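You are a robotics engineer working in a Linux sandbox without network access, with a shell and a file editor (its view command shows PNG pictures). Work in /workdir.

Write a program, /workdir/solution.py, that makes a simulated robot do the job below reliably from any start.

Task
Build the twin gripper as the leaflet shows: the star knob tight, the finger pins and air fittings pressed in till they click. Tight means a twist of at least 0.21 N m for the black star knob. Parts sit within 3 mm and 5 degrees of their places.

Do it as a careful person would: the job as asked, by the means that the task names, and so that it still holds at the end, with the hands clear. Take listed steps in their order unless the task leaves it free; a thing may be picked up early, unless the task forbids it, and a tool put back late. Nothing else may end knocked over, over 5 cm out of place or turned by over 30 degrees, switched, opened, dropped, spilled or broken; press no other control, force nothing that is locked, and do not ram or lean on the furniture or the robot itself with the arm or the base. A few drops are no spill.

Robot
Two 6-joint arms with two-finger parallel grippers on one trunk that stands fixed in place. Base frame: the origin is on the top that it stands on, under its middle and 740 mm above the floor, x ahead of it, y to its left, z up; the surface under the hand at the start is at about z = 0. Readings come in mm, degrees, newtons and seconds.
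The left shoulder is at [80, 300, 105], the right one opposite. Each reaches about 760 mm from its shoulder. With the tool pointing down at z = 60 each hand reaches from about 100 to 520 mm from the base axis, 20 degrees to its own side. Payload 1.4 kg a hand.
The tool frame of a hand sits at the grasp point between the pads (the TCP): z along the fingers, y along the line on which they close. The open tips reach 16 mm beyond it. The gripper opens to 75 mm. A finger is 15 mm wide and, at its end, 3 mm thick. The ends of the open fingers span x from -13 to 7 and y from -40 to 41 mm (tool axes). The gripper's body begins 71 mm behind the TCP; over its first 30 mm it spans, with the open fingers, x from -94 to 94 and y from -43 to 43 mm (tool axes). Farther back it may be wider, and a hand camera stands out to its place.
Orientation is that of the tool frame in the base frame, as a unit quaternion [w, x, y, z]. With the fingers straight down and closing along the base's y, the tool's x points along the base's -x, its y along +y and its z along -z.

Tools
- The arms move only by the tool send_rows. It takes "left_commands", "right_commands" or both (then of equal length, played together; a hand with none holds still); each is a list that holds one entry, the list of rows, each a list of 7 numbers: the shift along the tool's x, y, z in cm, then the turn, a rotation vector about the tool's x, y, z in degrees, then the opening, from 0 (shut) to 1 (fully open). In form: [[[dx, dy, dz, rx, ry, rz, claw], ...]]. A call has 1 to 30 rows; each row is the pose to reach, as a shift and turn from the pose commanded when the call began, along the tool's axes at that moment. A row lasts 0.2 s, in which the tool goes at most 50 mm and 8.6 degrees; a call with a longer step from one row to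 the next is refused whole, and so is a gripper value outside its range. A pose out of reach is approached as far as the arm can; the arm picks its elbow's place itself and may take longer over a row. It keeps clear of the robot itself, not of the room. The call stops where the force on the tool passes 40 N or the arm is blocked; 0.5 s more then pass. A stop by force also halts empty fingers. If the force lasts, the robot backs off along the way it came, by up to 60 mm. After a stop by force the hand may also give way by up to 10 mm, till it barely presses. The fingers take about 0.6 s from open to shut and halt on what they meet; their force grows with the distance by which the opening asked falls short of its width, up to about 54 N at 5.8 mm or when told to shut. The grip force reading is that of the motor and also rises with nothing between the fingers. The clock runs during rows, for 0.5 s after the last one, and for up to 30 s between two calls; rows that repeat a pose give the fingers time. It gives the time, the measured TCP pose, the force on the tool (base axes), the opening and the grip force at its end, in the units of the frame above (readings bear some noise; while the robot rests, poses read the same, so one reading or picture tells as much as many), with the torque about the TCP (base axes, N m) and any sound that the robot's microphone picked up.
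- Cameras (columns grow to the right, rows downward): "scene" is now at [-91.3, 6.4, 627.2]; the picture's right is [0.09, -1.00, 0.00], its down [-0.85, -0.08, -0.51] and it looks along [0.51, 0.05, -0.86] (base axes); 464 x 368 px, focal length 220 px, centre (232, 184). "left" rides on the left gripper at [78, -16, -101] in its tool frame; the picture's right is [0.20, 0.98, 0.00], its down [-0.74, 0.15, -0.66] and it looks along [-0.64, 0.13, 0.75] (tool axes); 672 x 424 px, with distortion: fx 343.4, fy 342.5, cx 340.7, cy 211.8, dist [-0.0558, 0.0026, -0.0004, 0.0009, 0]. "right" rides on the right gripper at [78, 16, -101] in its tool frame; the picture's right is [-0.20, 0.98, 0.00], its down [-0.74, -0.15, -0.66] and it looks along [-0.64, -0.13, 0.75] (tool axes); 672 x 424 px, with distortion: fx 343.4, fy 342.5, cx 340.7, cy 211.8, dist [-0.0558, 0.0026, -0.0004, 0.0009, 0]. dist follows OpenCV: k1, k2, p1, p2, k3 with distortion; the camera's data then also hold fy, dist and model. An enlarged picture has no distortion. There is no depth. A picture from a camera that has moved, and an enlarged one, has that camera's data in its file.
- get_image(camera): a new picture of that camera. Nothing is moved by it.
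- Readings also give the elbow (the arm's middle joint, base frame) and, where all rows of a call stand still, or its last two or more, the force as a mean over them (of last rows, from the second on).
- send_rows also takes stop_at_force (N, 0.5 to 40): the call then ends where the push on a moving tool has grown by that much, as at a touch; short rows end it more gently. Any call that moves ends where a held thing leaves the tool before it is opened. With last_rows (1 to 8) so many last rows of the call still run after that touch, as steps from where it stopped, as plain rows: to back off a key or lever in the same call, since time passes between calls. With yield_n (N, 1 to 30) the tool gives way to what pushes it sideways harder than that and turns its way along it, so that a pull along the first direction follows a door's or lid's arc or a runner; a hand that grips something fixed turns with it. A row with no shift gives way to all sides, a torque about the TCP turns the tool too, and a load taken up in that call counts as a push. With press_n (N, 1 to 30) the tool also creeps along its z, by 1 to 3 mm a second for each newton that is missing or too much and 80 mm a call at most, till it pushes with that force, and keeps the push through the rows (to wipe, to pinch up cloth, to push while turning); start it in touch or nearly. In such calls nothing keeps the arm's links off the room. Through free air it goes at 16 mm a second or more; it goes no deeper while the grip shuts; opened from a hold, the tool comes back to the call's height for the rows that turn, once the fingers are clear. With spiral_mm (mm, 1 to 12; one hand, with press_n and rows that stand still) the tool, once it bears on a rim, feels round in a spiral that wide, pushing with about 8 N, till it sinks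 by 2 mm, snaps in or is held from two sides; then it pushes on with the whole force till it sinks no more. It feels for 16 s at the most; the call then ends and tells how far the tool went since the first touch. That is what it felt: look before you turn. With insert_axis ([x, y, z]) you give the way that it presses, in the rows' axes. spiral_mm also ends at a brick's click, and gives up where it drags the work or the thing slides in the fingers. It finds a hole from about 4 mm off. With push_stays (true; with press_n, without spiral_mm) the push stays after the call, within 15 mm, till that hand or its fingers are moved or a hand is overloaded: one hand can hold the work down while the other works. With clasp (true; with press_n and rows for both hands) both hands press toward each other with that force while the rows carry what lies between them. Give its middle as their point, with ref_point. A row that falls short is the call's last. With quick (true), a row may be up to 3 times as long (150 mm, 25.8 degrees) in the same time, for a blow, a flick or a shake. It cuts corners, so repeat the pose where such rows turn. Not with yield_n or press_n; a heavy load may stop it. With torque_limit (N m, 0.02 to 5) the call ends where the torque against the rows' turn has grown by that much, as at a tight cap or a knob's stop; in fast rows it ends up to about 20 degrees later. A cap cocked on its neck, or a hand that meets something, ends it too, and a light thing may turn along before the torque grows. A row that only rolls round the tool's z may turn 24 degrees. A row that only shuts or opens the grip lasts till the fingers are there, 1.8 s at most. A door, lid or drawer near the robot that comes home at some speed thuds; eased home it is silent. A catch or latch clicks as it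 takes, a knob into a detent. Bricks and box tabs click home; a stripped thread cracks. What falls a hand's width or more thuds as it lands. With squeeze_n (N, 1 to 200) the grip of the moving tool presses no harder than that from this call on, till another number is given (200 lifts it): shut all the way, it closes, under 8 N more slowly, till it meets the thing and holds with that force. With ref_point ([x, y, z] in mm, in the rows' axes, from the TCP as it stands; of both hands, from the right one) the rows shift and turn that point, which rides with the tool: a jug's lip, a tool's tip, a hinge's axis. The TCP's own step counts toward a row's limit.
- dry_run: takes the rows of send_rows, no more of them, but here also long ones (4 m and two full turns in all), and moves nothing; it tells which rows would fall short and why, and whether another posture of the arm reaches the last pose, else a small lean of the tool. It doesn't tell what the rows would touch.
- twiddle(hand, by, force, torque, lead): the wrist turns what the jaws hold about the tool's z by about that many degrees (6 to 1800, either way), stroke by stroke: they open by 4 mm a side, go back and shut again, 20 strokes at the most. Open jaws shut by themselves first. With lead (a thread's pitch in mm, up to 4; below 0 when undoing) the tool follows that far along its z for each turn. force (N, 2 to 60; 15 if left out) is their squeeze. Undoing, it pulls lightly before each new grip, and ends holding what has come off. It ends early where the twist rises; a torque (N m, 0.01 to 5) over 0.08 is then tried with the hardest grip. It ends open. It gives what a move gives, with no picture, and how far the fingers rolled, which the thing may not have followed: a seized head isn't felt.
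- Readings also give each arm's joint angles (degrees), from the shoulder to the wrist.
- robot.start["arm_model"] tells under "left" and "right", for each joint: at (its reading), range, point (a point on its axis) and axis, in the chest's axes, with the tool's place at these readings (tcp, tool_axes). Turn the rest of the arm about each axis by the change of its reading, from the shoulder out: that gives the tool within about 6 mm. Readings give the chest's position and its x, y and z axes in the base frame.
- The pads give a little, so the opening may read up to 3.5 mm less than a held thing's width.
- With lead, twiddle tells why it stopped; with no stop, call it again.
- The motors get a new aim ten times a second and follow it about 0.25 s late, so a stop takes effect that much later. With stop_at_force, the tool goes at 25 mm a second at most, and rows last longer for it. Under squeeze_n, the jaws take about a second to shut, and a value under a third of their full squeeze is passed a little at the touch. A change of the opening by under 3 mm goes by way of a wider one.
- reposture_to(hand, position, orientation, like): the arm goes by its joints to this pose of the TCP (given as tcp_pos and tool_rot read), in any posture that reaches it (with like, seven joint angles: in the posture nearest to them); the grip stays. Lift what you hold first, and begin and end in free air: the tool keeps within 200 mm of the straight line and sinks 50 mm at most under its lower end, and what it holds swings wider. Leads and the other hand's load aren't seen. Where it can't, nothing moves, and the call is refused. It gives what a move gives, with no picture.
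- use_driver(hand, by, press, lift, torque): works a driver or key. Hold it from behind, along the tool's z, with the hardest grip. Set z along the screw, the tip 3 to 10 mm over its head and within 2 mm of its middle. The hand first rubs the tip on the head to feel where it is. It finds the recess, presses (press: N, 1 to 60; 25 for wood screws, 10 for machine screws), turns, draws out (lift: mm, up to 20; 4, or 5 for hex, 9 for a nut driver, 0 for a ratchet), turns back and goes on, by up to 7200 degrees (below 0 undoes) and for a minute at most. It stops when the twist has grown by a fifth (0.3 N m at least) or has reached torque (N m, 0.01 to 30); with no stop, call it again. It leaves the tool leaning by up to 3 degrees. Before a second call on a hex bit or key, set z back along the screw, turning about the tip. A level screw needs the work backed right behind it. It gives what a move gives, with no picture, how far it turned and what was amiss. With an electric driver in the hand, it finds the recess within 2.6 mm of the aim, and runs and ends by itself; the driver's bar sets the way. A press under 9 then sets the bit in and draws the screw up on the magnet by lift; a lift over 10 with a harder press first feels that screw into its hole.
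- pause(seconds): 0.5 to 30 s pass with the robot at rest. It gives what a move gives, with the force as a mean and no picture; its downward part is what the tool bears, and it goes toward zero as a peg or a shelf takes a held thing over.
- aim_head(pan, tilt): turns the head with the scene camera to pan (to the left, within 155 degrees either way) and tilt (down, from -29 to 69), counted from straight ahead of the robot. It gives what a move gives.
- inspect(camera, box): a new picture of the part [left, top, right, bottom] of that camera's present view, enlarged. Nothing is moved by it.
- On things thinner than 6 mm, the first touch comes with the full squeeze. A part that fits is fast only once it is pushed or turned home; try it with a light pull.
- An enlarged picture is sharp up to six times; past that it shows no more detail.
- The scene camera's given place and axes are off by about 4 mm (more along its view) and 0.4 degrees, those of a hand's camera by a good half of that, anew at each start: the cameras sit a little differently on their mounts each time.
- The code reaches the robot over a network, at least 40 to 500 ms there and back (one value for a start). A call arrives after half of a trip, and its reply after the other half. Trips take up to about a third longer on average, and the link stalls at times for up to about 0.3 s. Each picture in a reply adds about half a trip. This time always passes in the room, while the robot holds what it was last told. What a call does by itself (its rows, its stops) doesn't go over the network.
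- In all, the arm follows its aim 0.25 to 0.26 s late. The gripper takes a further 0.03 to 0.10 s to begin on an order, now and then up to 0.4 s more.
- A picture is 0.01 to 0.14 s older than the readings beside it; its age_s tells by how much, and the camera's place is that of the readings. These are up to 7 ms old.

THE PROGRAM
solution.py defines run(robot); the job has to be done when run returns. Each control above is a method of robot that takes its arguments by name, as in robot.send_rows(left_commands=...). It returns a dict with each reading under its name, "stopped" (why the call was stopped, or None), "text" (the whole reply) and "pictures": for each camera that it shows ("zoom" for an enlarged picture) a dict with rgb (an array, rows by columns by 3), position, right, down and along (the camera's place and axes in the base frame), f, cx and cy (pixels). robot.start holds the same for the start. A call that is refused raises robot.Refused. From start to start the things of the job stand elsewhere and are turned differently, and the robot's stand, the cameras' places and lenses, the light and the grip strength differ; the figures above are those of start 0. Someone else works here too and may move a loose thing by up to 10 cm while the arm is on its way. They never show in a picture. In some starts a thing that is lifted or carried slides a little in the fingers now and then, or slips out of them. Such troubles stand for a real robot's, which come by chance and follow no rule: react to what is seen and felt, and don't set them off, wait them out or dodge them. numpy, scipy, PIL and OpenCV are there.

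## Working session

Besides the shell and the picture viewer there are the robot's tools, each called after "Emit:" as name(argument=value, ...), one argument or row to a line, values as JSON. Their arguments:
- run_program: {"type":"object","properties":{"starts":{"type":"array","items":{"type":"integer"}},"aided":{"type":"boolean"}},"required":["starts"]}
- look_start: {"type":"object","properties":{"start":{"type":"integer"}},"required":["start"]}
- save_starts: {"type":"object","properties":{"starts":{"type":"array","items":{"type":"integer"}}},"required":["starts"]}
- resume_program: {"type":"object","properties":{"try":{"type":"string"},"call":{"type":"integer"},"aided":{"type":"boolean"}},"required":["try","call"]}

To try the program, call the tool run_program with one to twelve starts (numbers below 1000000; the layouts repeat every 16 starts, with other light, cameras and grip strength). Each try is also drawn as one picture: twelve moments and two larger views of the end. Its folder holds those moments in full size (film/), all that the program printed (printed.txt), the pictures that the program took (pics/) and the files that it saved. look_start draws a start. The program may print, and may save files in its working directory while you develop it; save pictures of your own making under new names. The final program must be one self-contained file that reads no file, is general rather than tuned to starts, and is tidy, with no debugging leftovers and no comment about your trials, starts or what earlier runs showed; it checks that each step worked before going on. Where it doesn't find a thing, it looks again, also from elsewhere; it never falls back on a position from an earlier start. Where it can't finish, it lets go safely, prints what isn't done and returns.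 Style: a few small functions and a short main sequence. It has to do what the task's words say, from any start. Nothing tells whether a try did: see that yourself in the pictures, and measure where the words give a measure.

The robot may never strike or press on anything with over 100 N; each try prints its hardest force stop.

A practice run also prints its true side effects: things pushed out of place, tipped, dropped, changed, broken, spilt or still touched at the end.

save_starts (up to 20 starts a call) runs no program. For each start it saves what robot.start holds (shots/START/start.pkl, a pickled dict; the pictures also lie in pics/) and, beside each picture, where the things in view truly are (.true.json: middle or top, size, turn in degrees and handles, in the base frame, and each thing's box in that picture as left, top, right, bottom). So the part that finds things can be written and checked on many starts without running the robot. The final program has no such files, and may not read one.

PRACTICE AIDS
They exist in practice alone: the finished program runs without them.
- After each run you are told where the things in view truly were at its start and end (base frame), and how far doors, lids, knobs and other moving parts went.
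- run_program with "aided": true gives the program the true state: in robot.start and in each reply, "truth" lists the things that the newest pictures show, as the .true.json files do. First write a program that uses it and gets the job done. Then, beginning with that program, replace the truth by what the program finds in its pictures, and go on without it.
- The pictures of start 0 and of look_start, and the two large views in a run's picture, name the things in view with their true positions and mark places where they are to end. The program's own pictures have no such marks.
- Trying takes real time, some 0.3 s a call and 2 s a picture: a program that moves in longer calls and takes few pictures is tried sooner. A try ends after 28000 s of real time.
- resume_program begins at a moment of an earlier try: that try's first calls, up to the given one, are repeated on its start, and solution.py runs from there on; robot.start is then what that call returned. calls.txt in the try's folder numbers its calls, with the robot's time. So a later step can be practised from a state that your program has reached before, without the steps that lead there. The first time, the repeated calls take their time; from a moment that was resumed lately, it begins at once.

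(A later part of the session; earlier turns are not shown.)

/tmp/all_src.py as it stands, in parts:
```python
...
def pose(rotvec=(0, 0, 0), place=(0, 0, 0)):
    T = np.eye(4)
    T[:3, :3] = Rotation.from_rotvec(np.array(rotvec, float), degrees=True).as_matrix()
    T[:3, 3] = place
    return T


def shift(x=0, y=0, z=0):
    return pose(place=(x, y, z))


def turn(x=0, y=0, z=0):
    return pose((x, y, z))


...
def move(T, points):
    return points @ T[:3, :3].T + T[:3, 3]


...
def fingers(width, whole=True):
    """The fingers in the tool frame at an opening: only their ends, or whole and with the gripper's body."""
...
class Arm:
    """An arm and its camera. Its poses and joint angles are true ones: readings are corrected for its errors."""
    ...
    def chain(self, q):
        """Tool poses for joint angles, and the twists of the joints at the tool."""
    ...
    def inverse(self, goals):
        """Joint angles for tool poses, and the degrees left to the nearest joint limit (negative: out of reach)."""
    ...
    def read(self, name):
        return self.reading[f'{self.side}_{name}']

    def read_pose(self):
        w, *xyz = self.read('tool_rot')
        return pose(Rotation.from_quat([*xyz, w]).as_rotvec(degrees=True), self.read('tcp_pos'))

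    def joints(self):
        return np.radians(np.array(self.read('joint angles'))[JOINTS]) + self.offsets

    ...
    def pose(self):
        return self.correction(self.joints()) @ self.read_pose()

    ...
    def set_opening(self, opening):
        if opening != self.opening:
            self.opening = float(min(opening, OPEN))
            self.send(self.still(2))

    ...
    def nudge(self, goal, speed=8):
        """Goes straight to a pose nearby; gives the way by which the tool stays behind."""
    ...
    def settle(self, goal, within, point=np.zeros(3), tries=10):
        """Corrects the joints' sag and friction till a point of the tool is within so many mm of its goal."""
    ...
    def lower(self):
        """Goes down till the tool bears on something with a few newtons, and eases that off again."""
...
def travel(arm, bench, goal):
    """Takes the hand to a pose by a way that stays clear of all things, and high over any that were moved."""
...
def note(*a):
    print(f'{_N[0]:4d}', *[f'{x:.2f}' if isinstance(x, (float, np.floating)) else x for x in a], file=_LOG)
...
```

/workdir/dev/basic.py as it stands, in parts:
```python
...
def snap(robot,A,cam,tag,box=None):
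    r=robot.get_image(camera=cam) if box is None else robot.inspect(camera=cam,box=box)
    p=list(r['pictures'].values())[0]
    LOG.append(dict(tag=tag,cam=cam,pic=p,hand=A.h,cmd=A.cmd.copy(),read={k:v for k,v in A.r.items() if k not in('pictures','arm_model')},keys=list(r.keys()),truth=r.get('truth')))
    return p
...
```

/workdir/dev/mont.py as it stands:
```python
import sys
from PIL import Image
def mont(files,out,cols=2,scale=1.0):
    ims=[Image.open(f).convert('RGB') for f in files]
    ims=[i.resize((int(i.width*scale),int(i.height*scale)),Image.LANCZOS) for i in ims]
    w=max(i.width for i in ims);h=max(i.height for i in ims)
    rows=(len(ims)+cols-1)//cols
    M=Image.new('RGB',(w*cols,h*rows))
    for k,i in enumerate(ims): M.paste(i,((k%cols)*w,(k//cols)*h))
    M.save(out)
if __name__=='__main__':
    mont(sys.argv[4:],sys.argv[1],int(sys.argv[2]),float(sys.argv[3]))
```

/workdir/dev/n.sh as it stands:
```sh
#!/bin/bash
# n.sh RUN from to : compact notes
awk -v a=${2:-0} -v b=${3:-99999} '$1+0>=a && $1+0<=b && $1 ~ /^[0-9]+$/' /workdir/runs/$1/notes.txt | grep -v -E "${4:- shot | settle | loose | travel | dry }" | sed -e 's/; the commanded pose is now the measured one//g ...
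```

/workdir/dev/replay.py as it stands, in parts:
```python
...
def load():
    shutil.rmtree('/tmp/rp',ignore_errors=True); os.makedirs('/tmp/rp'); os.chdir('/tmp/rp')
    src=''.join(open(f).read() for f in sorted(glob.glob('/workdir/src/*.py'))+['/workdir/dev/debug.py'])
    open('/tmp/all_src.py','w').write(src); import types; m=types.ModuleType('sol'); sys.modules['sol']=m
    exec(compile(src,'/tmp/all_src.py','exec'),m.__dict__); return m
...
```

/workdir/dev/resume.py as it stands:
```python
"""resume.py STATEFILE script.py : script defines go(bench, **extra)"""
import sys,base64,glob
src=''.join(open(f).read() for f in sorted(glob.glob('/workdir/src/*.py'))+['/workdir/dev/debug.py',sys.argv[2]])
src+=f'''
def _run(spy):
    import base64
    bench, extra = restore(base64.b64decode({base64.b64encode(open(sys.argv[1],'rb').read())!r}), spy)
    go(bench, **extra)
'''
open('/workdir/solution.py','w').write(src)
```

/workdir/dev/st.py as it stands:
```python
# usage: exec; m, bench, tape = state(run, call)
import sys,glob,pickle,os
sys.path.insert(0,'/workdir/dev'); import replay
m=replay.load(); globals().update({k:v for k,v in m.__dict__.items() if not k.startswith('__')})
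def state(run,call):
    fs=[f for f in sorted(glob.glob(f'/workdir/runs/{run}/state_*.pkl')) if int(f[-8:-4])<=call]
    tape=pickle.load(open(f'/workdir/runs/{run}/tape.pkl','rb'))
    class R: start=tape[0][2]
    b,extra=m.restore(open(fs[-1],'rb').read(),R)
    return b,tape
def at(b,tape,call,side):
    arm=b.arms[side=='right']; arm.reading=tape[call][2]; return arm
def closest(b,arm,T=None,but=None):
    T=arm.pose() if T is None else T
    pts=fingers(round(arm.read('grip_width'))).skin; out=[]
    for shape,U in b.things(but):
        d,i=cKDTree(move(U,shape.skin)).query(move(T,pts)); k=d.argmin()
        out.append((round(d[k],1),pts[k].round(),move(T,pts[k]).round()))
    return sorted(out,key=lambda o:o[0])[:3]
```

```bash
cd /workdir && for r in 023_start32 024_start33 024_start34; do echo "== $r"; grep -n -E "left the tool|thud|slid|heard" runs/$r/notes.txt | grep -v snap | cut -c1-330 | head -5; grep -E "TROUBLE" runs/$r/notes.txt | head -12 | tr '\n' ';' | cut -c1-700; echo; done; grep -h -o -E "'heard: [a-z ,]*'" runs/02[34]_*/notes.txt | sort | uniq -c; grep -h " load " runs/02[34]_*/notes.txt | tr -d '[]' | awk '{m=0; for(i=4;i<=9;i++){v=$i<0?-$i:$i; if(v>m)m=v}; if(m>3.5) print}' | head -40
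```

```text
== 023_start32
102:  96   > send_rows {} ['stopped in row 1 (left hand): the held thing left the tool; the commanded pose is now the measured one'] F [0.4, -0.2, -0.7] w 0.00 t 194.80
103:  96 TROUBLE the left arm was stopped in row 1 (left hand): the held thing left the tool; the commanded pose is now the measured one
  96 TROUBLE the left arm was stopped in row 1 (left hand): the held thing left the tool; the commanded pose is now the measured one; 120 TROUBLE the gripper unit has gone; 143 TROUBLE the gripper unit has gone; 165 TROUBLE the gripper unit has gone; 187 TROUBLE the gripper unit has gone; 209 TROUBLE the gripper unit has gone; 231 TROUBLE the gripper unit has gone; 254 TROUBLE the gripper unit has gone;

== 024_start33
103: 110   > send_rows {} ['stopped in row 1 (left hand): the held thing left the tool; the commanded pose is now the measured one'] F [1.4, -1.1, 1.7] w 0.00 t 230.00
104: 110 TROUBLE the left arm was stopped in row 1 (left hand): the held thing left the tool; the commanded pose is now the measured one
 110 TROUBLE the left arm was stopped in row 1 (left hand): the held thing left the tool; the commanded pose is now the measured one; 132 TROUBLE the gripper unit is not where it was; 501 TROUBLE the air fitting has gone; 523 TROUBLE the air fitting has gone; 546 TROUBLE the air fitting has gone; 568 TROUBLE the air fitting has gone; 590 TROUBLE the air fitting has gone; 612 TROUBLE the air fitting has gone; 634 TROUBLE the air fitting has gone; 656 TROUBLE the air fitting has gone;

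== 024_start34
547: 565   > send_rows {} ['stopped in row 7 (right hand): the held thing left the tool; the commanded pose is now the measured one'] F [0.7, 0.8, 1.1] w 0.00 t 1115.50
548: 565 TROUBLE the right arm was stopped in row 7 (right hand): the held thing left the tool; the commanded pose is now the measured one
 565 TROUBLE the right arm was stopped in row 7 (right hand): the held thing left the tool; the commanded pose is now the measured one; 594 TROUBLE there is no place for the air fitting; 596 TROUBLE there is no place for the air fitting; 598 TROUBLE there is no place for the air fitting; 600 TROUBLE there is no place for the air fitting; 602 TROUBLE there is no place for the air fitting; 604 TROUBLE there is no place for the air fitting; 606 TROUBLE there is no place for the air fitting; 608 TROUBLE there is no place for the air fitting; 610 TROUBLE there is no place for the air fitting; 612 TROUBLE there is no place for the air fitting; 614 TROUBLE there is no place for the air fitting;

     57 'heard: snap'
 170 load 0.76 -0.1   3.59 -0.14 -0.75  0.1   1.67
 197 load 0.90 -0.07  2.42  0.25 -3.69 -0.18  4.39
 202 load 0.76 -0.86 -3.63 -0.62  3.62  0.02 -0.84
 237 load 0.84  2.01  4.09  0.7  -1.03  0.21  0.59
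 173 load 0.74 -0.35  3.29 -0.93 -4.45  0.23  0.71
  79 load 0.81  0.43 -4.55 -0.02  0.09  0.17  4.44
 171 load 0.73 -0.35 -2.46  0.83 -4.53  0.5   2.5 
 175 load 0.76  0.27  2.48 -0.82  4.54 -0.54 -2.79
 202 load 0.75  0.26  2.42 -0.81 -9.44  0.31  2.53
 206 load 0.67  0.19 -2.56  0.8   8.38  0.13 -0.93
 225 load 0.69 -0.28  4.52  0.09  0.04  0.11 -0.2 
```

```bash
cd /workdir && cat > /tmp/a.py <<'E'
import pickle
for run,c,side in (('023_start32',96,'left'),('024_start33',110,'left'),('024_start34',565,'right')):
    t=pickle.load(open(f'/workdir/runs/{run}/tape.pkl','rb')); print(run)
    for i in range(c-3,c+3):
        n,kw,r=t[i]
        if n=='send_rows': print(i,r['time_s'],len(kw[[k for k in kw if 'commands' in k][0]][0]),[k for k in kw][0],r[side+'_tcp_pos'],r[side+'_grip_width'],r[side+'_finger_force'],r['stopped'],r.get('heard'))
        else: print(i,n)
E
python3 /tmp/a.py; dev/n.sh 024_start34 555 597 " shot | settle " 250; dev/n.sh 024_start33 100 160 " shot | settle | dry " 250; dev/n.sh 024_start33 490 502 " shot | dry " 250
```

```text
023_start32
93 190.0 1 left_commands [262.5, 327.3, 46.7] 52.9 0.0 None None
94 191.7 2 left_commands [262.9, 327.8, 46.7] 39.4 53.7 None None
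95 193.5 5 left_commands [264.5, 327.9, 103.6] 24.1 0.1 None None
96 194.8 13 left_commands [264.0, 328.0, 104.1] 0.0 41.4 stopped in row 1 (left hand): the held thing left the tool; the commanded pose is now the measured one None
97 196.1 2 left_commands [263.9, 327.9, 104.1] 21.0 0.0 None None
98 197.6 4 left_commands [264.3, 328.3, 140.8] 21.0 0.1 None None
024_start33
107 225.8 1 left_commands [329.7, 210.8, 34.8] 42.6 0.0 None None
108 227.1 2 left_commands [329.7, 211.1, 34.4] 29.6 57.7 None None
109 228.7 5 left_commands [329.5, 211.8, 90.8] 0.0 43.2 None None
110 230.0 13 left_commands [330.2, 210.6, 90.9] 0.0 42.9 stopped in row 1 (left hand): the held thing left the tool; the commanded pose is now the measured one None
111 231.7 2 left_commands [330.0, 211.4, 90.7] 21.0 0.0 None None
112 233.1 4 left_commands [330.5, 211.0, 125.7] 21.0 0.0 None None
024_start34
562 1109.3 1 right_commands [379.7, -136.6, 32.1] 26.4 0.1 None None
563 1110.8 2 right_commands [380.3, -137.0, 32.7] 12.4 50.3 None None
564 1112.6 5 right_commands [379.2, -137.2, 86.4] 12.4 50.0 None None
565 1115.5 20 right_commands [378.6, -120.0, 184.8] 0.0 38.4 stopped in row 7 (right hand): the held thing left the tool; the commanded pose is now the measured one None
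566 1117.0 2 right_commands [378.7, -120.6, 184.6] 20.8 0.0 None None
567 1118.9 4 right_commands [378.4, -121.8, 218.4] 20.8 0.1 None None
 563 gripped 12.40 50.30 [-137.5 105.25 -12.03 -2.73 -0.83 28.06]
 564 travel right [244.42 99.41 76.1 ] 4 0.00
 565 > {} ['stopped in row 7 (right hand): the held thing left the tool'] F [0.7, 0.8, 1.1] w 0.00 t 1115.50
 565 TROUBLE the right arm was stopped in row 7 (right hand): the held thing left the tool
 567 travel right [ 248.5 -432.02 190. ] 1 2.00
 581 loose ting 368,-142,7 s0.80 t90
 584 dry [ 360.44 -145.47 16.22] [ 27.3 -0.18 134.68 10.29 90.06 1.77] every row is in reach
 584 PLAN air fitting None right (-55, 0) 13.52 [ 368. -141.82 6.8 ]
 585 travel right [ 360.44 -145.47 75. ] 1 -0.83
 587 loose ting 375,-144,8 s0.76 t90
 590 sight air fitting 0.79 0.53 [ 0.32 -0.25 0.32 -1.39 1.12 2.25]
 592 gripped 12.40 50.30 [-159.49 -0.21 -83.11 -14.28 -0.23 21.49]
 594 load 0.84 [ 0.19 0.03 -0.17 0.14 0.18 -0.62]
 594 spots []
 594 TROUBLE there is no place for the air fitting
 596 load 0.83 [ 0.12 -0.01 -0.1 -0.01 -0. 0. ]
 596 spots []
 596 TROUBLE there is no place for the air fitting
 100 travel left [326.41 206.48 75. ] 1 0.00
 103 loose unit 324,210,26 s0.87 t0; bar 330,526,5 s0.91 t0; knob 234,286,12 s0.75 t0; pin 317,108,18 s0.94 t0; pin 342,-28,18 s0.90 t0; pin 207,85,18 s0.90 t0; pin 238,-51,18 s0.90 t0; ting 318,10,15 s0.84 t0; ting 218,41,15 s0.82 t0
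 106 sight gripper unit 0.82 0.89 [-0.36 -0.18 0.09 -0.43 -0.21 -0.27]
 108 gripped 29.60 57.70 [-127.24 127.12 -0.12 0.13 0.45 34.91]
 109 travel left [227.45 222.07 100.91] 3 0.00
 110 > {} ['stopped in row 1 (left hand): the held thing left the tool'] F [1.4, -1.1, 1.7] w 0.00 t 230.00
 110 TROUBLE the left arm was stopped in row 1 (left hand): the held thing left the tool
 112 travel left [248.3 432.02 190. ] 1 2.00
 126 loose unit 338,210,25 s0.91 t0; bar 330,526,5 s0.91 t0; knob 231,286,10 s0.75 t0; pin 341,-26,18 s0.91 t0; pin 237,-49,18 s0.90 t0; pin 315,110,18 s0.89 t0; pin 206,86,18 s0.89 t0; ting 218,42,15 s0.86 t0; ting 317,11,15 s0.85 t0
 128 PLAN gripper unit 1 left (0, 90) 0.70 [337.62 209.75 25.1 ]
 129 travel left [342.89 208.22 75. ] 1 0.00
 132 loose unit 284,254,25 s0.83 t0; bar 330,526,5 s0.91 t0; knob 231,286,10 s0.75 t0; pin 316,108,18 s0.95 t0; pin 341,-26,18 s0.91 t0; pin 237,-49,18 s0.90 t0; pin 206,86,18 s0.89 t0; ting 218,42,15 s0.86 t0; ting 317,11,15 s0.85 t0
 132 TROUBLE the gripper unit is not where it was
 133 travel left [248.3 432.02 190. ] 1 2.00
 136 PLAN gripper unit 1 left (0, 90) 0.85 [284.43 253.69 25.1 ]
 136 travel left [289.87 252.75 75. ] 1 0.00
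 139 loose unit 284,254,26 s0.88 t0; bar 330,526,5 s0.91 t0; knob 233,286,12 s0.79 t0; pin 316,108,18 s0.90 t0; pin 341,-26,18 s0.91 t0; pin 237,-49,18 s0.90 t0; pin 206,86,18 s0.89 t0; ting 218,42,15 s0.86 t0; ting 317,11,15 s0.85 t0
 142 sight gripper unit 0.74 0.88 [-0.87 -0.21 -0.23 -1.07 -0.44 -0.22]
 145 gripped 29.60 56.90 [-126.97 127.58 -0.01 0.02 -0. 34.39]
 146 travel left [227.26 222.55 100.39] 3 0.00
 148 load 0.80 [ 0.13 -0.77 0.05 -0.73 -0. 0.06]
 149 seat 0.85 [ 0.28 0.01 -0.11 -0.85 1.76 0.43]
 152 load 0.84 [ 0.02 0.02 0.02 0.01 -0. -0.03]
 153 seat 0.84 [ 0.02 0.18 -0.23 0.3 1.13 0.29]
 153 approach [ 0.09 -1.11 -4.1 ] [ 0.03 0.16 -0.42]
 154 approach [-0.47 0.72 -0.79] [0.15 0.15 0.27]
 155 approach [-0.83 0.28 -1.3 ] [-0.08 0.27 0.16]
 156 approach [ 0.93 -0.02 0.57] [ 0.14 -0.42 0.04]
 157 approach [-0.21 0.33 -0.19] [-0.19 0.38 0.16]
 490 TAP air fitting 0 [-0.45 0.3 -0.09 -1.3 0.51 1.68]
 491 > {'press_n': 30, 'spiral_mm': 2} ['the right tool went : [-0.4, 0.1, -0.9]', 'heard: snap', 'stopped in row 2 (right hand): it sank and bears again, or is held from two sides'] F [1.2, 2.4, 2.0] w 12.50 t 942.90
 493 travel right [ 248.3 -431.82 190. ] 8 0.00
 495 PLAN air fitting 1 right (20, 0) 1.43 [218.91 40.93 15.03]
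 496 travel right [218.59 37.01 75. ] 1 -1.92
 498 loose ting 217,45,15 s0.58 t0
 498 settle [-4.01 5.95 -9.78] [-0.17 0.4 0.33] 0
 499 settle [ 0.81 0.41 -1.46] [ 0.12 -0.09 -0.16] [ 0.81 0.41 -1.46]
 501 sight air fitting 0.76 0.25 [ 0.11 0.27 1.01 0.28 -1.78 1.31]
 501 TROUBLE the air fitting has gone
 502 travel right [ 248.3 -431.82 190. ] 2 0.00
```

```bash
cd /workdir && grep -E "^ (498|501) .*shot" runs/024_start33/notes.txt; grep -E "^ (587|590|594) .*shot" runs/024_start34/notes.txt; dev/n.sh 024_start38 300 480 " shot | dry | settle | approach | travel | loose | load | seat " 250 | head -60
```

```text
 498   shot 86 glance
 501   shot 87 sight
 587   shot 97 glance
 590   shot 98 sight
 594   shot 99 load
 301 > {'torque_limit': 0.25} [] F [3.2, -0.5, 0.9] w 29.20 t 621.70
 302 > {'torque_limit': 0.25} [] F [1.3, 1.6, -0.3] w 29.20 t 625.40
 302 roll 240 34 Mz 0.06 w 29.20
 305 roll -240 34 Mz 0.00 w 40.20
 306 sight star knob 0.63 0.63 [ 0.19 -0.24 -26. 0.12 0.15 -1.16]
 308 > {'torque_limit': 0.25} [] F [1.3, 1.9, -0.3] w 28.70 t 643.60
 309 > {'torque_limit': 0.25} [] F [2.1, -0.1, -0.1] w 28.60 t 647.40
 309 roll 240 34 Mz 0.04 w 28.60
 312 roll -240 34 Mz -0.02 w 39.60
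 313 sight star knob 0.52 0.56 [ -0.01 0.05 -14.24 0.12 -0.26 -0.5 ]
 318 > {'torque_limit': 0.25} [] F [0.7, 1.7, -0.1] w 29.20 t 669.50
 319 > {'torque_limit': 0.25} [] F [2.0, 0.6, -0.1] w 29.20 t 673.40
 319 roll 240 34 Mz 0.07 w 29.20
 322 roll -240 34 Mz 0.00 w 40.20
 323 sight star knob 0.63 0.63 [-0.1 0.03 25.4 0.11 0.01 -0.75]
 328 > {'torque_limit': 0.25} [] F [1.0, 3.0, 0.6] w 28.70 t 695.20
 329 > {'torque_limit': 0.25} [] F [0.9, 0.5, -1.0] w 28.70 t 698.90
 329 roll 240 34 Mz 0.01 w 28.70
 332 roll -240 34 Mz -0.03 w 39.70
 333 sight star knob 0.62 0.63 [ 0.06 0. 25.96 -0.25 0.4 -0.57]
 337 > {'torque_limit': 0.25} [] F [-0.4, 0.9, -1.3] w 28.80 t 719.60
 338 > {'torque_limit': 0.25} [] F [1.1, 0.8, 0.3] w 28.70 t 723.50
 338 roll 240 34 Mz 0.04 w 28.70
 341 roll -240 34 Mz -0.02 w 39.70
 342 sight star knob 0.57 0.59 [-0.11 0.03 25.62 0.35 -0.26 -0.81]
 348 > {'torque_limit': 0.25} ['stopped in row 19 (left hand): the torque grew by the amount asked'] F [-0.3, -0.7, 0.2] w 29.20 t 748.50
 348 roll 240 34 Mz -0.04 w 29.20
 349 > {'torque_limit': 1} [] F [0.5, -1.0, 1.2] w 29.20 t 750.30
 349 roll 6 4 Mz 0.18 w 29.20
 350 > {'torque_limit': 1} [] F [2.0, -0.9, 1.1] w 29.20 t 752.10
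 350 roll 6 4 Mz 0.35 w 29.20
 351 > {'torque_limit': 1} [] F [0.7, 0.0, 1.0] w 29.20 t 753.90
 351 roll 6 4 Mz 0.31 w 29.20
 352 > {'torque_limit': 1} [] F [0.1, 0.3, 1.7] w 29.20 t 755.70
 352 roll 6 4 Mz 0.36 w 29.20
 353 > {'torque_limit': 1} [] F [-0.3, -0.8, -0.8] w 29.20 t 757.40
 353 roll 6 4 Mz 0.40 w 29.20
 354 > {'torque_limit': 1} [] F [3.7, -0.6, 1.9] w 29.20 t 759.20
 354 roll 6 4 Mz 0.46 w 29.20
 355 > {'torque_limit': 1} [] F [-0.7, 0.6, 0.9] w 29.20 t 761.00
 355 roll 6 4 Mz 0.64 w 29.20
 360 PLAN finger pin 2 right (-10, 0) 0.93 [ 251.72 -255.75 18.33]
 366 sight finger pin 0.87 0.99 [-0.52 0.09 -1.83 -1.51 -1.49 3.73]
 369 gripped 11.60 53.60 [-22.09 168.44 -2.04 -4. 0.46 30.79]
 387 TAP finger pin 0 [-0.44 0.15 -0.09 -1.98 0.73 8.09]
 388 > {'press_n': 30, 'spiral_mm': 2} ['the right tool went : [-0.6, 0.5, -5.7]', 'heard: snap', 'stopped in row 2 (right hand): it sank and bears again, or is held from two sides'] F [-0.4, 0.7, 1.5] w 11.60 t 838.70
 393 PLAN finger pin 3 right (30, 0) 3.05 [284.67 -31.31 17.66]
 399 sight finger pin 0.72 0.95 [ 0.2 0.33 -1.62 0.63 -2.88 0.83]
 407 gripped 11.80 53.70 [ 110.49 -110.43 -29.55 9.85 -0.47 28.85]
 425 TAP finger pin 0 [ 0.64 0.18 0.04 -0.14 0.08 8.54]
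 426 > {'press_n': 30, 'spiral_mm': 2} ['the right tool went : [0.2, 0.7, -1.0]'] F [-0.4, -1.7, 6.4] w 11.80 t 932.00
 427 pull 9.69 [-0.4, 1.0, 5.1]
 431 PLAN finger pin 0 left (20, 0) 1.37 [400.85 96.71 18.29]
 438 sight finger pin 0.82 0.97 [ 0.06 0.09 1.08 -0.28 0.88 0.73]
 446 gripped 11.60 53.90 [ -81.25 -140.34 14.45 6.93 0.22 30.2 ]
 465 TAP finger pin 0 [-0.18 0.3 -0.06 -0.47 -0.34 5.68]
 466 > {'press_n': 30, 'spiral_mm': 2} ['the left tool went : [-0.8, 1.4, -5.6]', 'heard: snap', 'stopped in row 2 (left hand): it sank and bears again, or is held from two sides'] F [-1.1, -0.1, -3.4] w 11.60 t 1016.80
 469 PLAN finger pin 1 left (20, 0) 2.28 [216.39 -1.24 19.2 ]
 475 sight finger pin 0.81 0.97 [ 0.18 0.02 -0.99 0.61 -0.07 0.62]
 479 gripped 11.50 53.70 [ 20.69 -158.64 -4.05 7.02 -0.24 30.02]
```

```bash
cd /workdir && dev/n.sh 024_start38 407 431 " dry " 200; python3 dev/mont.py /tmp/m.png 2 1 runs/024_start33/v086* runs/024_start33/v087* runs/024_start34/v098* runs/024_start34/v099* $(grep -E "^ (41[0-9]) .*shot" runs/024_start38/notes.txt | tail -2 | awk '{printf "runs/024_start38/v%03d_%s.jpg ", $3,$4}')
```

```text
 407 gripped 11.80 53.70 [ 110.49 -110.43 -29.55 9.85 -0.47 28.85]
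 408 travel right [288.91 123.57 137.92] 4 0.00
 410 load 0.73 [-0.18 0.66 -0.15 0.15 0.44 0.26]
 410 shot 68 load
 411 seat 0.84 [ 0.3 0.42 0.16 -0.34 1.07 0.87]
 411 shot 69 seat
 411 settle [-0.26 0.36 -7.58] [ 1.25 -0.18 -0.38] 0
 412 settle [-0.03 -0.09 -1.09] [-0.26 0.28 0.21] [ 0.14 0.03 -1.05]
 413 load 0.76 [ 0.12 -0.4 -0.25 0.22 0.11 -0.37]
 413 shot 70 load
 414 seat 0.83 [0.35 0.46 0.13 0.18 0.8 0.97]
 414 shot 71 seat
 414 approach [ 0.39 -0.38 -5.72] [-0.44 0.69 0.18]
 415 approach [ 0.73 -0.41 -2.48] [-0.21 0.25 0.34]
 416 approach [ 0.36 -0.48 0.54] [ 0.08 -0.12 -0. ]
 417 approach [ 1.14 -0.11 1.51] [ 0.11 -0.37 -0.14]
 418 approach [ 0.19 -0.61 -2.51] [ 0.03 0.01 -0.14]
 419 approach [-0.24 1.25 1.49] [0.15 0.21 0.01]
 420 approach [-0.01 -0.19 0.33] [-0.17 0.02 0.05]
 425 TAP finger pin 0 [ 0.64 0.18 0.04 -0.14 0.08 8.54]
 426 > {'press_n': 30, 'spiral_mm': 2} ['the right tool went : [0.2, 0.7, -1.0]'] F [-0.4, -1.7, 6.4] w 11.80 t 932.00
 427 pull 9.69 [-0.4, 1.0, 5.1]
 430 travel right [ 248.5 -431.82 190. ] 1 0.00
 431 PLAN finger pin 0 left (20, 0) 1.37 [400.85 96.71 18.29]
```

View /tmp/m.png

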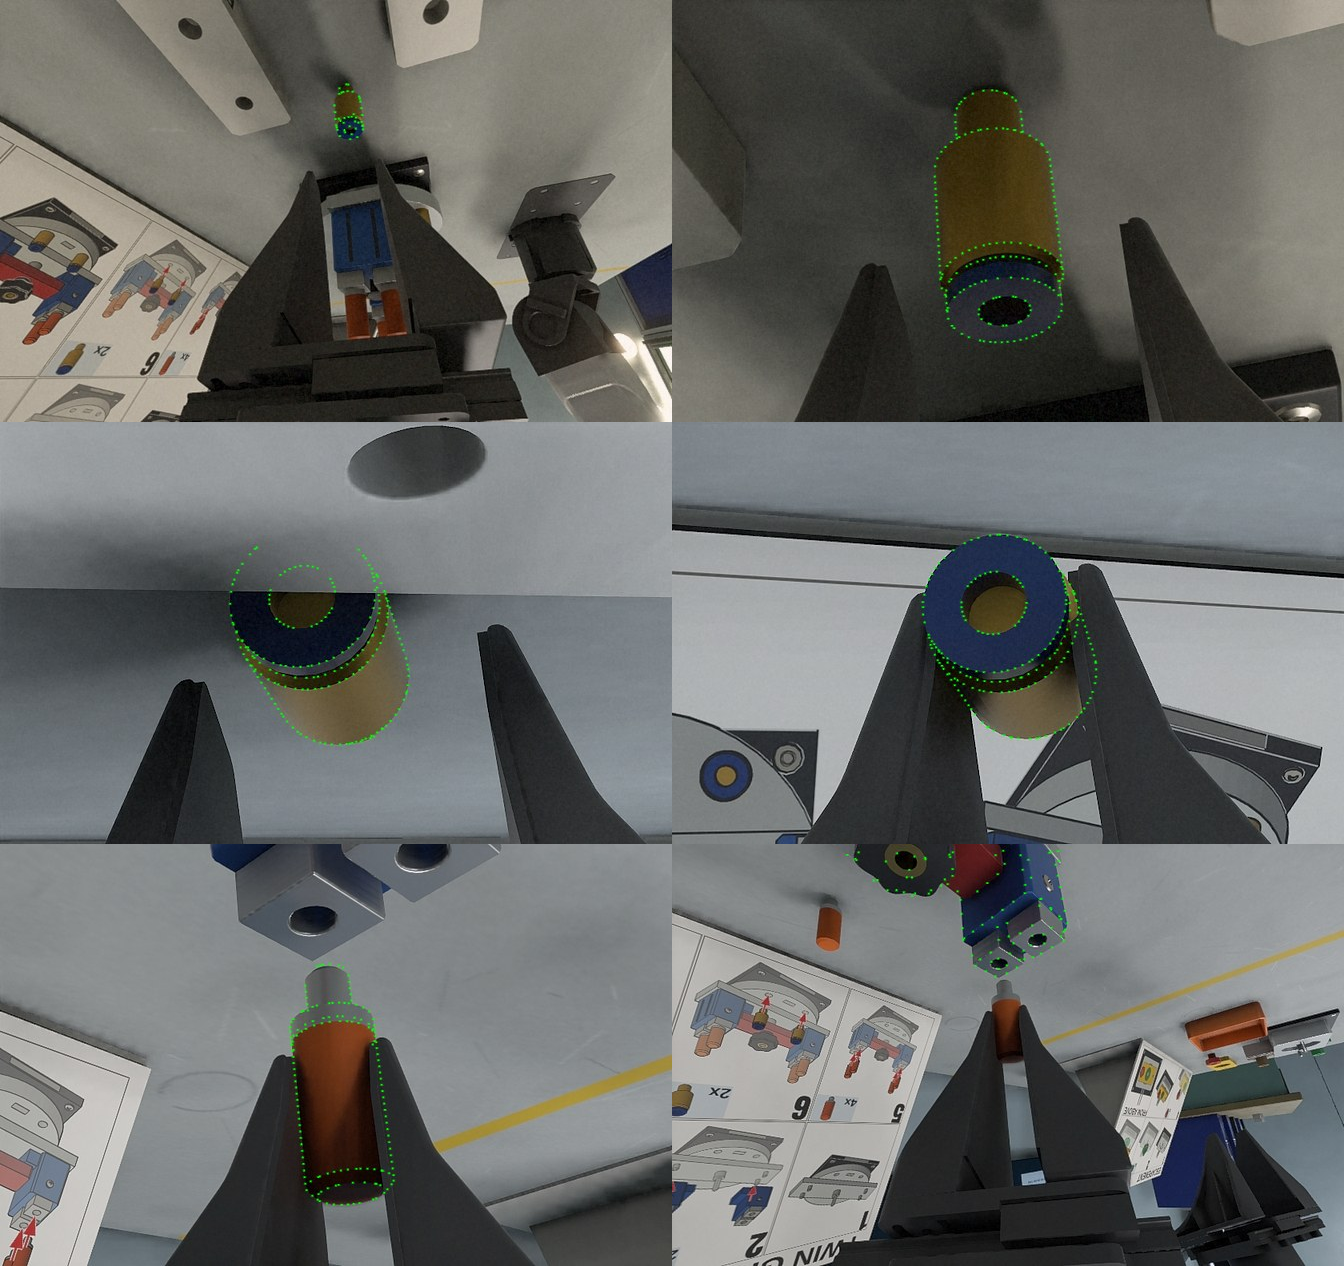

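```bash
cd /workdir
cat > dev/x1.py <<'E'
def go(bench, **extra):
    L, R = bench.arms
    L.reading = R.reading = bench.robot.start
    note(np.degrees(L.limits))
    L.set_opening(26)
    place = np.array([290, 330, 0.])
    for lean, side in ((0,0),(-30,0),(-40,0),(-45,0),(-55,0),(-70,0),(40,0),(50,0),(55,0),(70,0),(0,50),(0,70),(-45,30),(-45,-30)):
        c = []
        for a in range(0, 360, 15):
            T = shift(*place) @ turn(z=a) @ turn(x=side) @ turn(y=180 - lean)
            low = move(T, fingers(26).corners)[:, 2].min()
            T = shift(z=-low + 22) @ T
            c.append((L.inverse([T, shift(z=-25) @ T, shift(z=40) @ T])[1].min(), a, T, low))
        margin, a, T, low = max(c, key=lambda c: c[0])
        if margin < 2:
            note('skip', lean, side); continue
        travel(L, bench, shift(z=30) @ T)
        L.settle(T, 2.5)
        L.lower(); L.lower()
        P = L.pose()
        note('PROBE', lean, side, 'az', a, 'model', -move(P, fingers(26).corners)[:, 2].min() + P[2, 3], 'tcp z', P[2, 3], 'up in tool', P[2, :3], L.read('wrist_force'), L.read('torque'), 'axes', P[:3,:3].ravel())
        L.nudge(shift(z=60) @ L.pose())
E
python3 dev/resume.py runs/024_start35/state_0507.pkl dev/x1.py
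```

```text
(no output)
```

Emit:
resume_program(
  try="024_start35",
  call=507,
)

```text
start 35: the program ran to its end; ended at 1566 s after 311 calls; force stops 0; side effects: none; picture: runs/026_start35/film.png
truly, at the start (base frame, mm): blue gripper unit middle [261.0, 222.0, 25.0], turned -159.0 degrees; blue gripper unit middle [422.0, -29.0, 25.0], turned -6.0 degrees; red clamp bar middle [404.0, 201.0, 6.0], turned -151.0 degrees; orange finger pin middle [260.0, -66.0, 19.0], turned -121.0 degrees; orange finger pin middle [214.0, 85.0, 19.0], turned -31.0 degrees; orange finger pin middle [191.0, -275.0, 19.0], turned -64.0 degrees; orange finger pin middle [336.0, -30.0, 19.0], turned -115.0 degrees; black star knob middle [162.0, 48.0, 10.0], turned -63.0 degrees; brass air fitting middle [147.0, 107.0, 15.0], turned -72.0 degrees; brass air fitting middle [260.0, -260.0, 15.0], turned -156.0 degrees; yellow lamp unit middle [235.0, -390.0, 19.0], turned -90.0 degrees; green lens middle [320.0, -475.0, 19.0], turned -90.0 degrees; leaflet middle [576.0, 91.0, 133.0], turned -87.0 degrees; black terminal base middle [230.0, -560.0, 15.0], turned -90.0 degrees; scrap tray middle [235.0, 580.0, 14.0], turned -90.0 degrees; leaflet middle [549.0, -680.0, 133.0], turned -90.0 degrees
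truly, at the end (base frame, mm): blue gripper unit middle [280.0, -29.0, 67.0], turned 90.0 degrees; blue gripper unit middle [280.0, 69.0, 67.0], turned -90.0 degrees; red clamp bar middle [280.0, 21.0, 59.0], turned 87.0 degrees; orange finger pin middle [269.0, -35.0, 102.0], turned -99.0 degrees; orange finger pin middle [291.0, 74.0, 102.0], turned -136.0 degrees; black star knob middle [280.0, 20.0, 75.0], turned -5.0 degrees; brass air fitting middle [147.0, 107.0, 15.0], turned -72.0 degrees; brass air fitting middle [260.0, -260.0, 15.0], turned -156.0 degrees; yellow lamp unit middle [235.0, -390.0, 19.0], turned -90.0 degrees; white top cap middle [225.0, -475.0, 9.0], turned -90.0 degrees; green lens middle [320.0, -475.0, 19.0], turned -90.0 degrees; black terminal base middle [230.0, -560.0, 15.0], turned -90.0 degrees; red lamp unit middle [325.0, -560.0, 19.0], turned -90.0 degrees; scrap tray middle [235.0, 580.0, 14.0], turned -90.0 degrees; leaflet middle [576.0, 91.0, 133.0], turned -87.0 degrees; leaflet middle [549.0, -680.0, 133.0], turned -90.0 degrees
```

```bash
cd /workdir && head -7 runs/026_start35/notes.txt; grep -E "PROBE|skip" runs/026_start35/notes.txt | sed -e 's/axes.*//' -e 's/  */ /g'
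```

```text
   0 [[-148.  173.]
 [ -88.  118.]
 [   2.  175.]
 [ -88.   88.]
 [   2.  178.]
 [-118.  118.]]
   1 travel left [290.  330.   66.5] 1 0.00
 21 PROBE 0 0 az 45 model 14.57 tcp z 15.74 up in tool [-0.01 -0. -1. ] [0.7, -0.1, 4.2] [0.06, 0.04, -0.01] 
 42 PROBE -30 0 az 120 model 15.56 tcp z 17.30 up in tool [ 0.52 0. -0.86] [-4.3, 3.6, 4.4] [0.1, -0.04, 0.06] 
 61 PROBE -40 0 az 120 model 14.94 tcp z 20.72 up in tool [ 0.65 -0. -0.76] [-1.6, -0.6, 7.3] [0.82, 0.24, 0.26] 
 77 PROBE -45 0 az 120 model 18.53 tcp z 29.52 up in tool [ 0.71 -0.01 -0.7 ] [-2.3, 0.2, 6.5] [0.68, 0.33, 0.1] 
 98 PROBE -55 0 az 240 model 39.58 tcp z 46.46 up in tool [ 0.83 -0.01 -0.56] [-0.4, -0.7, 6.4] [-0.6, 0.47, 0.01] 
 118 PROBE -70 0 az 240 model 66.84 tcp z 69.82 up in tool [ 0.94 -0.02 -0.33] [-0.5, -1.2, 2.1] [-0.17, 0.14, -0.02] 
 139 PROBE 40 0 az 60 model 14.83 tcp z 16.80 up in tool [-0.64 0. -0.76] [-1.7, -1.6, 5.4] [0.02, 0.12, 0.08] 
 167 PROBE 50 0 az 60 model 28.60 tcp z 15.74 up in tool [-0.77 0.01 -0.64] [-1.1, -1.1, 4.4] [0.05, 0.08, 0.05] 
 197 PROBE 55 0 az 60 model 38.97 tcp z 21.20 up in tool [-0.82 -0.01 -0.57] [-0.2, 0.7, 2.0] [-0.33, 0.15, -0.05] 
 223 PROBE 70 0 az 60 model 66.63 tcp z 58.71 up in tool [-0.94 -0.01 -0.34] [0.5, -0.7, 3.8] [-0.42, 0.26, -0.1] 
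 245 PROBE 0 50 az 330 model 21.64 tcp z 22.37 up in tool [ 0.02 0.78 -0.63] [-0.7, -1.4, 4.7] [-0.06, 0.04, -0.02] 
 268 PROBE 0 70 az 330 model 27.64 tcp z 20.03 up in tool [ 0.03 0.95 -0.32] [-0.2, 0.7, 1.3] [-0.01, -0.01, -0.02] 
 289 PROBE -45 30 az 270 model 39.64 tcp z 40.49 up in tool [ 0.61 0.5 -0.62] [-0.2, -0.5, 7.0] [-0.78, 0.17, -0.06] 
 310 PROBE -45 -30 az 105 model 40.60 tcp z 43.07 up in tool [ 0.62 -0.49 -0.61] [-1.6, 0.1, 6.2] [0.68, 0.4, 0.11] 
```

```bash
cd /workdir
cat > /tmp/a.py <<'E'
import pickle
def show(run,calls,side):
    t=pickle.load(open(f'/workdir/runs/{run}/tape.pkl','rb')); print(run)
    for i in calls:
        n,kw,r=t[i]
        if n=='send_rows': print(i,r['time_s'],[round(v,2) for v in kw[side+'_commands'][0][-1]],r[side+'_tcp_pos'],r[side+'_wrist_force'],r[side+'_joint angles'],[l[:200] for l in r['text'].split('\n') if not l.startswith(('left','right','chest','head','time'))])
        else: print(i,n)
show('024_start38',range(423,430),'right')
show('024_start39',range(246,252),'right')
show('024_start39',range(563,569),'left')
show('024_start43',range(125,130),'left')
E
python3 /tmp/a.py; dev/n.sh 024_start39 240 251 " shot | loose " 200;  dev/n.sh 024_start39 556 568 " shot | loose " 200; grep -B4 -A1 pull runs/024_start39/notes.txt | cut -c1-250 | tail -7
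```

```text
024_start38
423 911.6 [0.12, -0.01, 0.16, -0.01, 0.0, 0.0, 0.0] [274.3, 140.2, 142.4] [-0.5, -0.3, -0.2] [63.5, 23.9, 0.0, 76.7, 42.2, 89.9, 5.4] []
424 913.1 [0.12, -0.01, 0.16, -0.01, -0.0, 0.0, 0.0] [274.7, 139.8, 142.8] [1.1, 2.7, 2.6] [63.4, 23.6, 0.0, 77.1, 41.8, 89.8, 5.4] []
425 914.3 [-0.15, 0.01, -0.21, -0.0, 0.0, 0.0, 0.0] [274.6, 139.8, 142.5] [-0.5, -0.8, 0.4] [63.4, 23.6, 0.0, 77.2, 41.7, 89.8, 5.4] []
426 932.0 [0, 0, 0, 0, 0, 0, 0.0] [269.7, 139.6, 142.2] [-0.4, -1.7, 6.4] [64.1, 16.1, 0.0, 91.8, 26.2, 90.7, 6.6] ['the right tool went since the first touch: [0.2, 0.7, -1.0]']
427 933.8 [-0.77, 0.07, -0.78, -0.01, 0.0, 0.0, 0.0] [271.5, 139.9, 143.2] [-0.4, 1.0, 5.1] [63.9, 17.0, 0.0, 89.9, 28.1, 90.3, 5.8] []
428 935.7 [0.69, -0.06, 0.73, 0.0, 0.0, 0.0, 0.0] [271.1, 139.8, 142.4] [0.1, -0.4, 9.6] [63.9, 16.6, 0.0, 90.9, 27.1, 90.3, 5.9] []
429 937.2 [0, 0, 0, 0, 0, 0, 0.28] [269.6, 137.2, 129.5] [-0.1, 0.1, 7.2] [63.9, 17.4, 0.0, 91.8, 26.9, 90.0, 5.9] []
024_start39
246 inspect
247 374.5 [0.17, 0.06, 1.27, 0.05, 0.19, -0.04, 0.58] [49.5, -87.8, 64.3] [-0.7, 1.2, 1.1] [88.6, -1.9, 0.0, 120.5, 62.1, 90.7, 23.8] []
248 376.1 [0.06, 0.05, 3.51, 0.05, 0.19, -0.04, 0.58] [49.4, -88.4, 31.5] [0.6, -0.2, -0.4] [88.7, 0.7, 0.0, 125.9, 54.5, 90.8, 23.9] []
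249 inspect
250 377.5 [-0.25, 0.35, 0.65, -0.87, 0.51, -0.45, 0.58] [49.4, -88.5, 31.6] [0.8, 0.2, 0.9] [88.7, 0.7, 0.0, 125.9, 54.5, 90.8, 23.9] []
251 378.2 [-0.26, 0.36, 0.66, -0.87, 0.51, -0.45, 0.58] [49.4, -88.6, 31.5] [0.1, 0.5, 0.6] [88.7, 0.7, 0.0, 125.9, 54.5, 90.8, 23.9] []
024_start39
563 956.1 [-0.24, -0.22, 0.83, 0.04, -0.26, -0.1, 0.36] [141.7, -223.5, 75.7] [-0.1, 0.3, -0.2] [81.6, 41.4, 0.0, 61.8, 46.6, 93.0, 5.9] []
564 957.0 [0.24, -0.01, 0.56, -0.01, 0.49, -0.24, 0.36] [141.6, -224.2, 68.0] [0.0, 2.7, -1.0] [81.6, 42.2, 0.0, 62.1, 46.1, 92.9, 6.0] []
565 958.4 [1.46, 0.02, 2.56, -0.0, 0.05, -0.09, 0.36] [141.1, -225.3, 40.5] [0.2, 0.4, 0.2] [81.7, 42.8, 0.0, 67.2, 40.2, 93.0, 6.1] []
566 inspect
567 959.6 [0.66, 0.01, 0.49, 0.47, 0.11, -0.27, 0.36] [141.2, -225.3, 40.6] [0.3, -0.9, 0.2] [81.6, 42.8, 0.0, 67.2, 40.2, 93.0, 6.1] []
568 960.4 [0.66, 0.0, 0.5, 0.47, 0.11, -0.27, 0.36] [141.2, -225.2, 40.6] [-1.2, 0.0, -0.6] [81.6, 42.8, 0.0, 67.2, 40.2, 93.0, 6.1] []
024_start43
125 inspect
126 235.3 [-0.08, -0.03, 0.67, -1.88, 1.37, -1.21, 0.49] [184.0, 248.4, 21.9] [2.9, 0.1, 1.9] [40.4, -7.5, 0.0, 139.4, 58.5, 96.5, -30.2] []
127 236.2 [-0.01, -0.5, 0.19, 1.12, 0.17, -1.61, 0.49] [182.7, 247.9, 21.0] [4.7, -0.4, 2.8] [40.7, -7.0, 0.0, 139.4, 58.6, 96.4, -30.1] []
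128 237.1 [0.01, -0.29, 0.08, 0.51, -0.14, -1.59, 0.49] [182.7, 248.4, 20.8] [3.9, 1.9, -0.3] [40.6, -6.8, 0.0, 139.3, 58.6, 96.5, -30.1] []
129 237.9 [-0.03, -0.38, 0.08, 0.7, -0.49, -1.98, 0.49] [182.7, 248.3, 20.6] [4.9, -0.8, 3.0] [40.6, -6.8, 0.0, 139.4, 58.5, 96.5, -30.1] []
 241 sight clamp bar 0.89 0.91 [-2.63 1.2 -0.35 0.23 0.01 0.35]
 241 seated [-2.63 1.2 -0.35 0.23 0.01 0.35]
 241 travel right [ 248.4 -431.92 190. ] 2 -0.39
 243 dry [ 45.63 -85.31 21.76] [ 87.99 1.66 125.34 52.57 90.05 23.52] every row is in reach
 243 PLAN star knob 0 right (0, 0) 0.33 [ 46.14 -85.13 10.26]
 244 travel right [ 45.63 -85.31 75. ] 2 0.00
 246 settle [ -1.17 -1.12 -12.85] [-0.2 0.05 0.04] 0
 247 settle [-0.33 0.15 0.74] [-0.2 0.04 0.04] [-0.33 0.15 0.74]
 249 sight star knob 0.61 0.65 [-0.04 0.89 0.3 -0.77 4.21 2.5 ]
 249 settle [-2.2 3.8 -6.78] [-0.08 1.01 0.44] 0
 250 > {} ["right hand out of reach, approached as far as the arm can: row 1 (row 1: the arm would meet the robot's body; short by 4.0 mm and 1.0 degrees)"] F [0.8, 0.2, 0.9] w 43.20 t 377.50
 250 settle [-2.2 3.9 -6.87] [-0.08 1.01 0.44] [-2. 3.92 -6.88]
 251 > {} ["right hand out of reach, approached as far as the arm can: row 1 (row 1: the arm would meet the robot's body; short by 4.0 mm and 1.0 degrees)"] F [0.1, 0.5, 0.6] w 43.20 t 378.20
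 251 TROUBLE the right hand is held back
 556 travel right [ 248.4 -431.92 190. ] 5 0.00
 558 PLAN air fitting 1 left (30, 0) 2.84 [ 141.24 -233.65 15.11]
 559 travel left [ 139.71 -228.09 75. ] 3 0.00
 562 settle [-0.58 -6.37 -6.17] [-0.28 0.02 0.07] 0
 563 settle [ 0.05 -0.73 -6.12] [0.45 0.23 0.21] [ 0.05 -0.73 -6.12]
 564 settle [ 0.12 -0.08 1.66] [0.03 0.06 0.08] [ 0.17 -0.81 -4.45]
 566 sight air fitting 0.80 0.48 [-0.25 0.49 -0.66 -1.45 1.9 1.44]
 566 settle [-0.82 3.05 -7.5 ] [-0.04 0.54 -0. ] 0
 567 > {} ['left hand out of reach, approached as far as the arm can: row 1 (row 1: the arm would meet the other arm; short by 4.0 mm and 0.0 degrees)'] F [0.3, -0.9, 0.2] w 26.70 t 959.60
 567 settle [-0.94 3.04 -7.6 ] [-0.04 0.55 -0. ] [-0.84 3.05 -7.59]
 568 > {} ['left hand out of reach, approached as far as the arm can: row 1 (row 1: the arm would meet the other arm; short by 4.0 mm and 0.0 degrees)'] F [-1.2, 0.0, -0.6] w 26.70 t 960.40
 568 TROUBLE the left hand is held back
--
 639 approach [-0.48 -0.29 -5.33] [ 0.54 -0.11 -0.13]
 640 approach [-0.23 -0.29  0.65] [-0.26 -0.09 -0.49]
 649 TAP air fitting 0 [-0.07 -0.02  0.41  0.48 -1.07  0.53]
 650   > send_rows {'press_n': 30, 'spiral_mm': 2} ['the left tool went since the first touch: [0.0, 0.0, 0.0]'] F [-2.3, 3.1, 9.8] w 12.70 t 1117.40
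 651 pull 9.90 [-2.1, 3.0, 1.8]
 654 travel left [248.4  431.92 190.  ] 4 -1.54
```

```bash
cd /workdir && dev/n.sh 024_start39 612 654 " dry | loose " 200 | cut -c1-150; cat > /tmp/a.py <<'E'
exec(open('/workdir/dev/st.py').read())
X=[];Y=[]
for run in ('026_start35','024_start35','024_start37','024_start41','025_start35'):
    t=pickle.load(open(f'/workdir/runs/{run}/tape.pkl','rb'))
    t0=pickle.load(open(f'/workdir/runs/024_start35/tape.pkl','rb'))
    class R: start=t0[0][2] if run[:3]!='024' else t[0][2]
    for side in ('left','right'):
        a=Arm(R,side); prev=None
        for n,kw,r in t[1:]:
            if n!='send_rows': continue
            if prev is not None and side+'_commands' in kw and len(kw)==1 and not r['stopped'] and 'reach' not in r['text']:
                row=np.array(kw[side+'_commands'][0][-1])
                if norm(row[:3])<3 and norm(row[3:6])<5:
                    a.reading=prev; q0=a.joints(); T0=a.read_pose(); w0=np.r_[a.read('torque'),np.array(a.read('wrist_force'))]
                    a.reading=r; q1=a.joints(); w1=np.r_[a.read('torque'),np.array(a.read('wrist_force'))]
                    F0=a.chain(q0)[0]; qc=a.inverse(F0@pose(row[3:6],row[:3]*10))[0][0]
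                    def tau(q,w):
                        J=a.chain(q)[1]; return np.radians(J[:,:3])@w[:3]+J[:,3:]@w[3:]/1000
                    X.append(qc-q1); Y.append(tau(q1,w1)-tau(q0,w0))
            prev=r
X=np.array(X);Y=np.array(Y);print(X.shape)
for j in range(6):
    k=abs(X[:,j])>np.percentile(abs(X[:,j]),93)
    print(j,-(X[k,j]@Y[k,j])/(X[k,j]@X[k,j]),np.corrcoef(X[k,j],Y[k,j])[0,1],np.degrees(abs(X[:,j]).max()))
E
python3 /tmp/a.py
```

```text
 614 PLAN air fitting 1 left (30, 0) 2.84 [ 140.62 -234.83 14.92]
 614 travel left [ 139.16 -229.24 75. ] 3 0.00
 617 shot 100 glance
 617 settle [-1.56 -2.56 -3.72] [-0.26 -0.1 -0.24] 0
 618 settle [ 0.16 -0.66 -2. ] [-0.03 0.11 0.12] [ 0.16 -0.66 -2. ]
 620 sight air fitting 0.83 0.42 [-0.23 0.49 0.05 -1.42 1.82 1.29]
 620 shot 101 sight
 620 settle [-1.39 3.24 -9.84] [0.22 0.64 0.05] 0
 621 settle [-1.72 2.07 -1.25] [ 0.27 0.42 -0.15] [-1.63 2.03 -1.21]
 622 settle [-1.42 2.32 -1.09] [0.42 0.49 0.01] [-2.64 3.88 -2. ]
 623 settle [-1.24 2.12 -0.48] [ 0.49 0.53 -0.16] [-3.51 5.47 -2.22]
 624 settle [0.32 0.65 0.68] [ 0.05 0.14 -0.16] [-2.92 5.71 -1.44]
 625 settle [-0.78 0.06 0.37] [ 0.14 0.07 -0.14] [-3.74 5.62 -1.19]
 626 settle [ 0.21 -1.09 1.03] [-0.22 -0.35 0.04] [-3.45 4.56 -0.27]
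 627 settle [ 0.18 -1.1 0.92] [-0.24 -0.19 0. ] [-3.33 3.72 0.42]
 628 settle [-0.84 -1.5 0.92] [-0.24 -0.23 -0.15] [-4.23 2.47 1.14]
 629 settle [ 0.18 -2.14 1.05] [-0.48 -0.32 -0.05] [-3.92 0.71 1.96]
 631 gripped 12.70 53.70 [ -94.14 -122.93 24.96 6.09 -0.31 26.39]
 632 travel left [ 240.11 -104.88 73.97] 2 0.00
 634 load 0.76 [-0.04 0.58 -0.05 -0.42 0.58 -0.84]
 634 shot 102 load
 635 seat 0.63 [ 0.65 0.63 0.35 0.79 -1.93 1.69]
 635 shot 103 seat
 635 settle [ 3.83 -0.11 -10.36] [ 0.01 -0.15 1.01] 0
 636 settle [ 0.94 0.7 -3.39] [0.24 0.17 0.14] [ 1. 0.58 -3.35]
 637 settle [-0.68 -0.49 -0.52] [ 0.34 0.25 -0.08] [ 0.23 -0.17 -3.15]
 638 load 0.67 [ 0.25 0.05 -0.25 -0.11 -0.07 0.13]
 638 shot 104 load
 639 seat 0.65 [ 0.61 0.55 0.3 1. -2.1 1.31]
 639 shot 105 seat
 639 approach [-0.48 -0.29 -5.33] [ 0.54 -0.11 -0.13]
 640 approach [-0.23 -0.29 0.65] [-0.26 -0.09 -0.49]
 649 TAP air fitting 0 [-0.07 -0.02 0.41 0.48 -1.07 0.53]
 650 > {'press_n': 30, 'spiral_mm': 2} ['the left tool went : [0.0, 0.0, 0.0]'] F [-2.3, 3.1, 9.8] w 12.70 t 1117.40
 651 pull 9.90 [-2.1, 3.0, 1.8]
 654 travel left [248.4 431.92 190. ] 4 -1.54
(806, 6)
0 22.297255870805408 -0.3508442767121595 1.3230616721670958
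1 64.78646901553677 -0.7769007356958278 2.704176555776692
2 61.91406730714279 -0.8698947329579438 1.99095548652613
3 5.602593718205567 -0.3499427190405772 3.2526479410002858
4 11.94895351594808 -0.7026756136808876 2.8954995687998264
5 5.318964225883308 -0.6548782589255389 3.199999973371714
```

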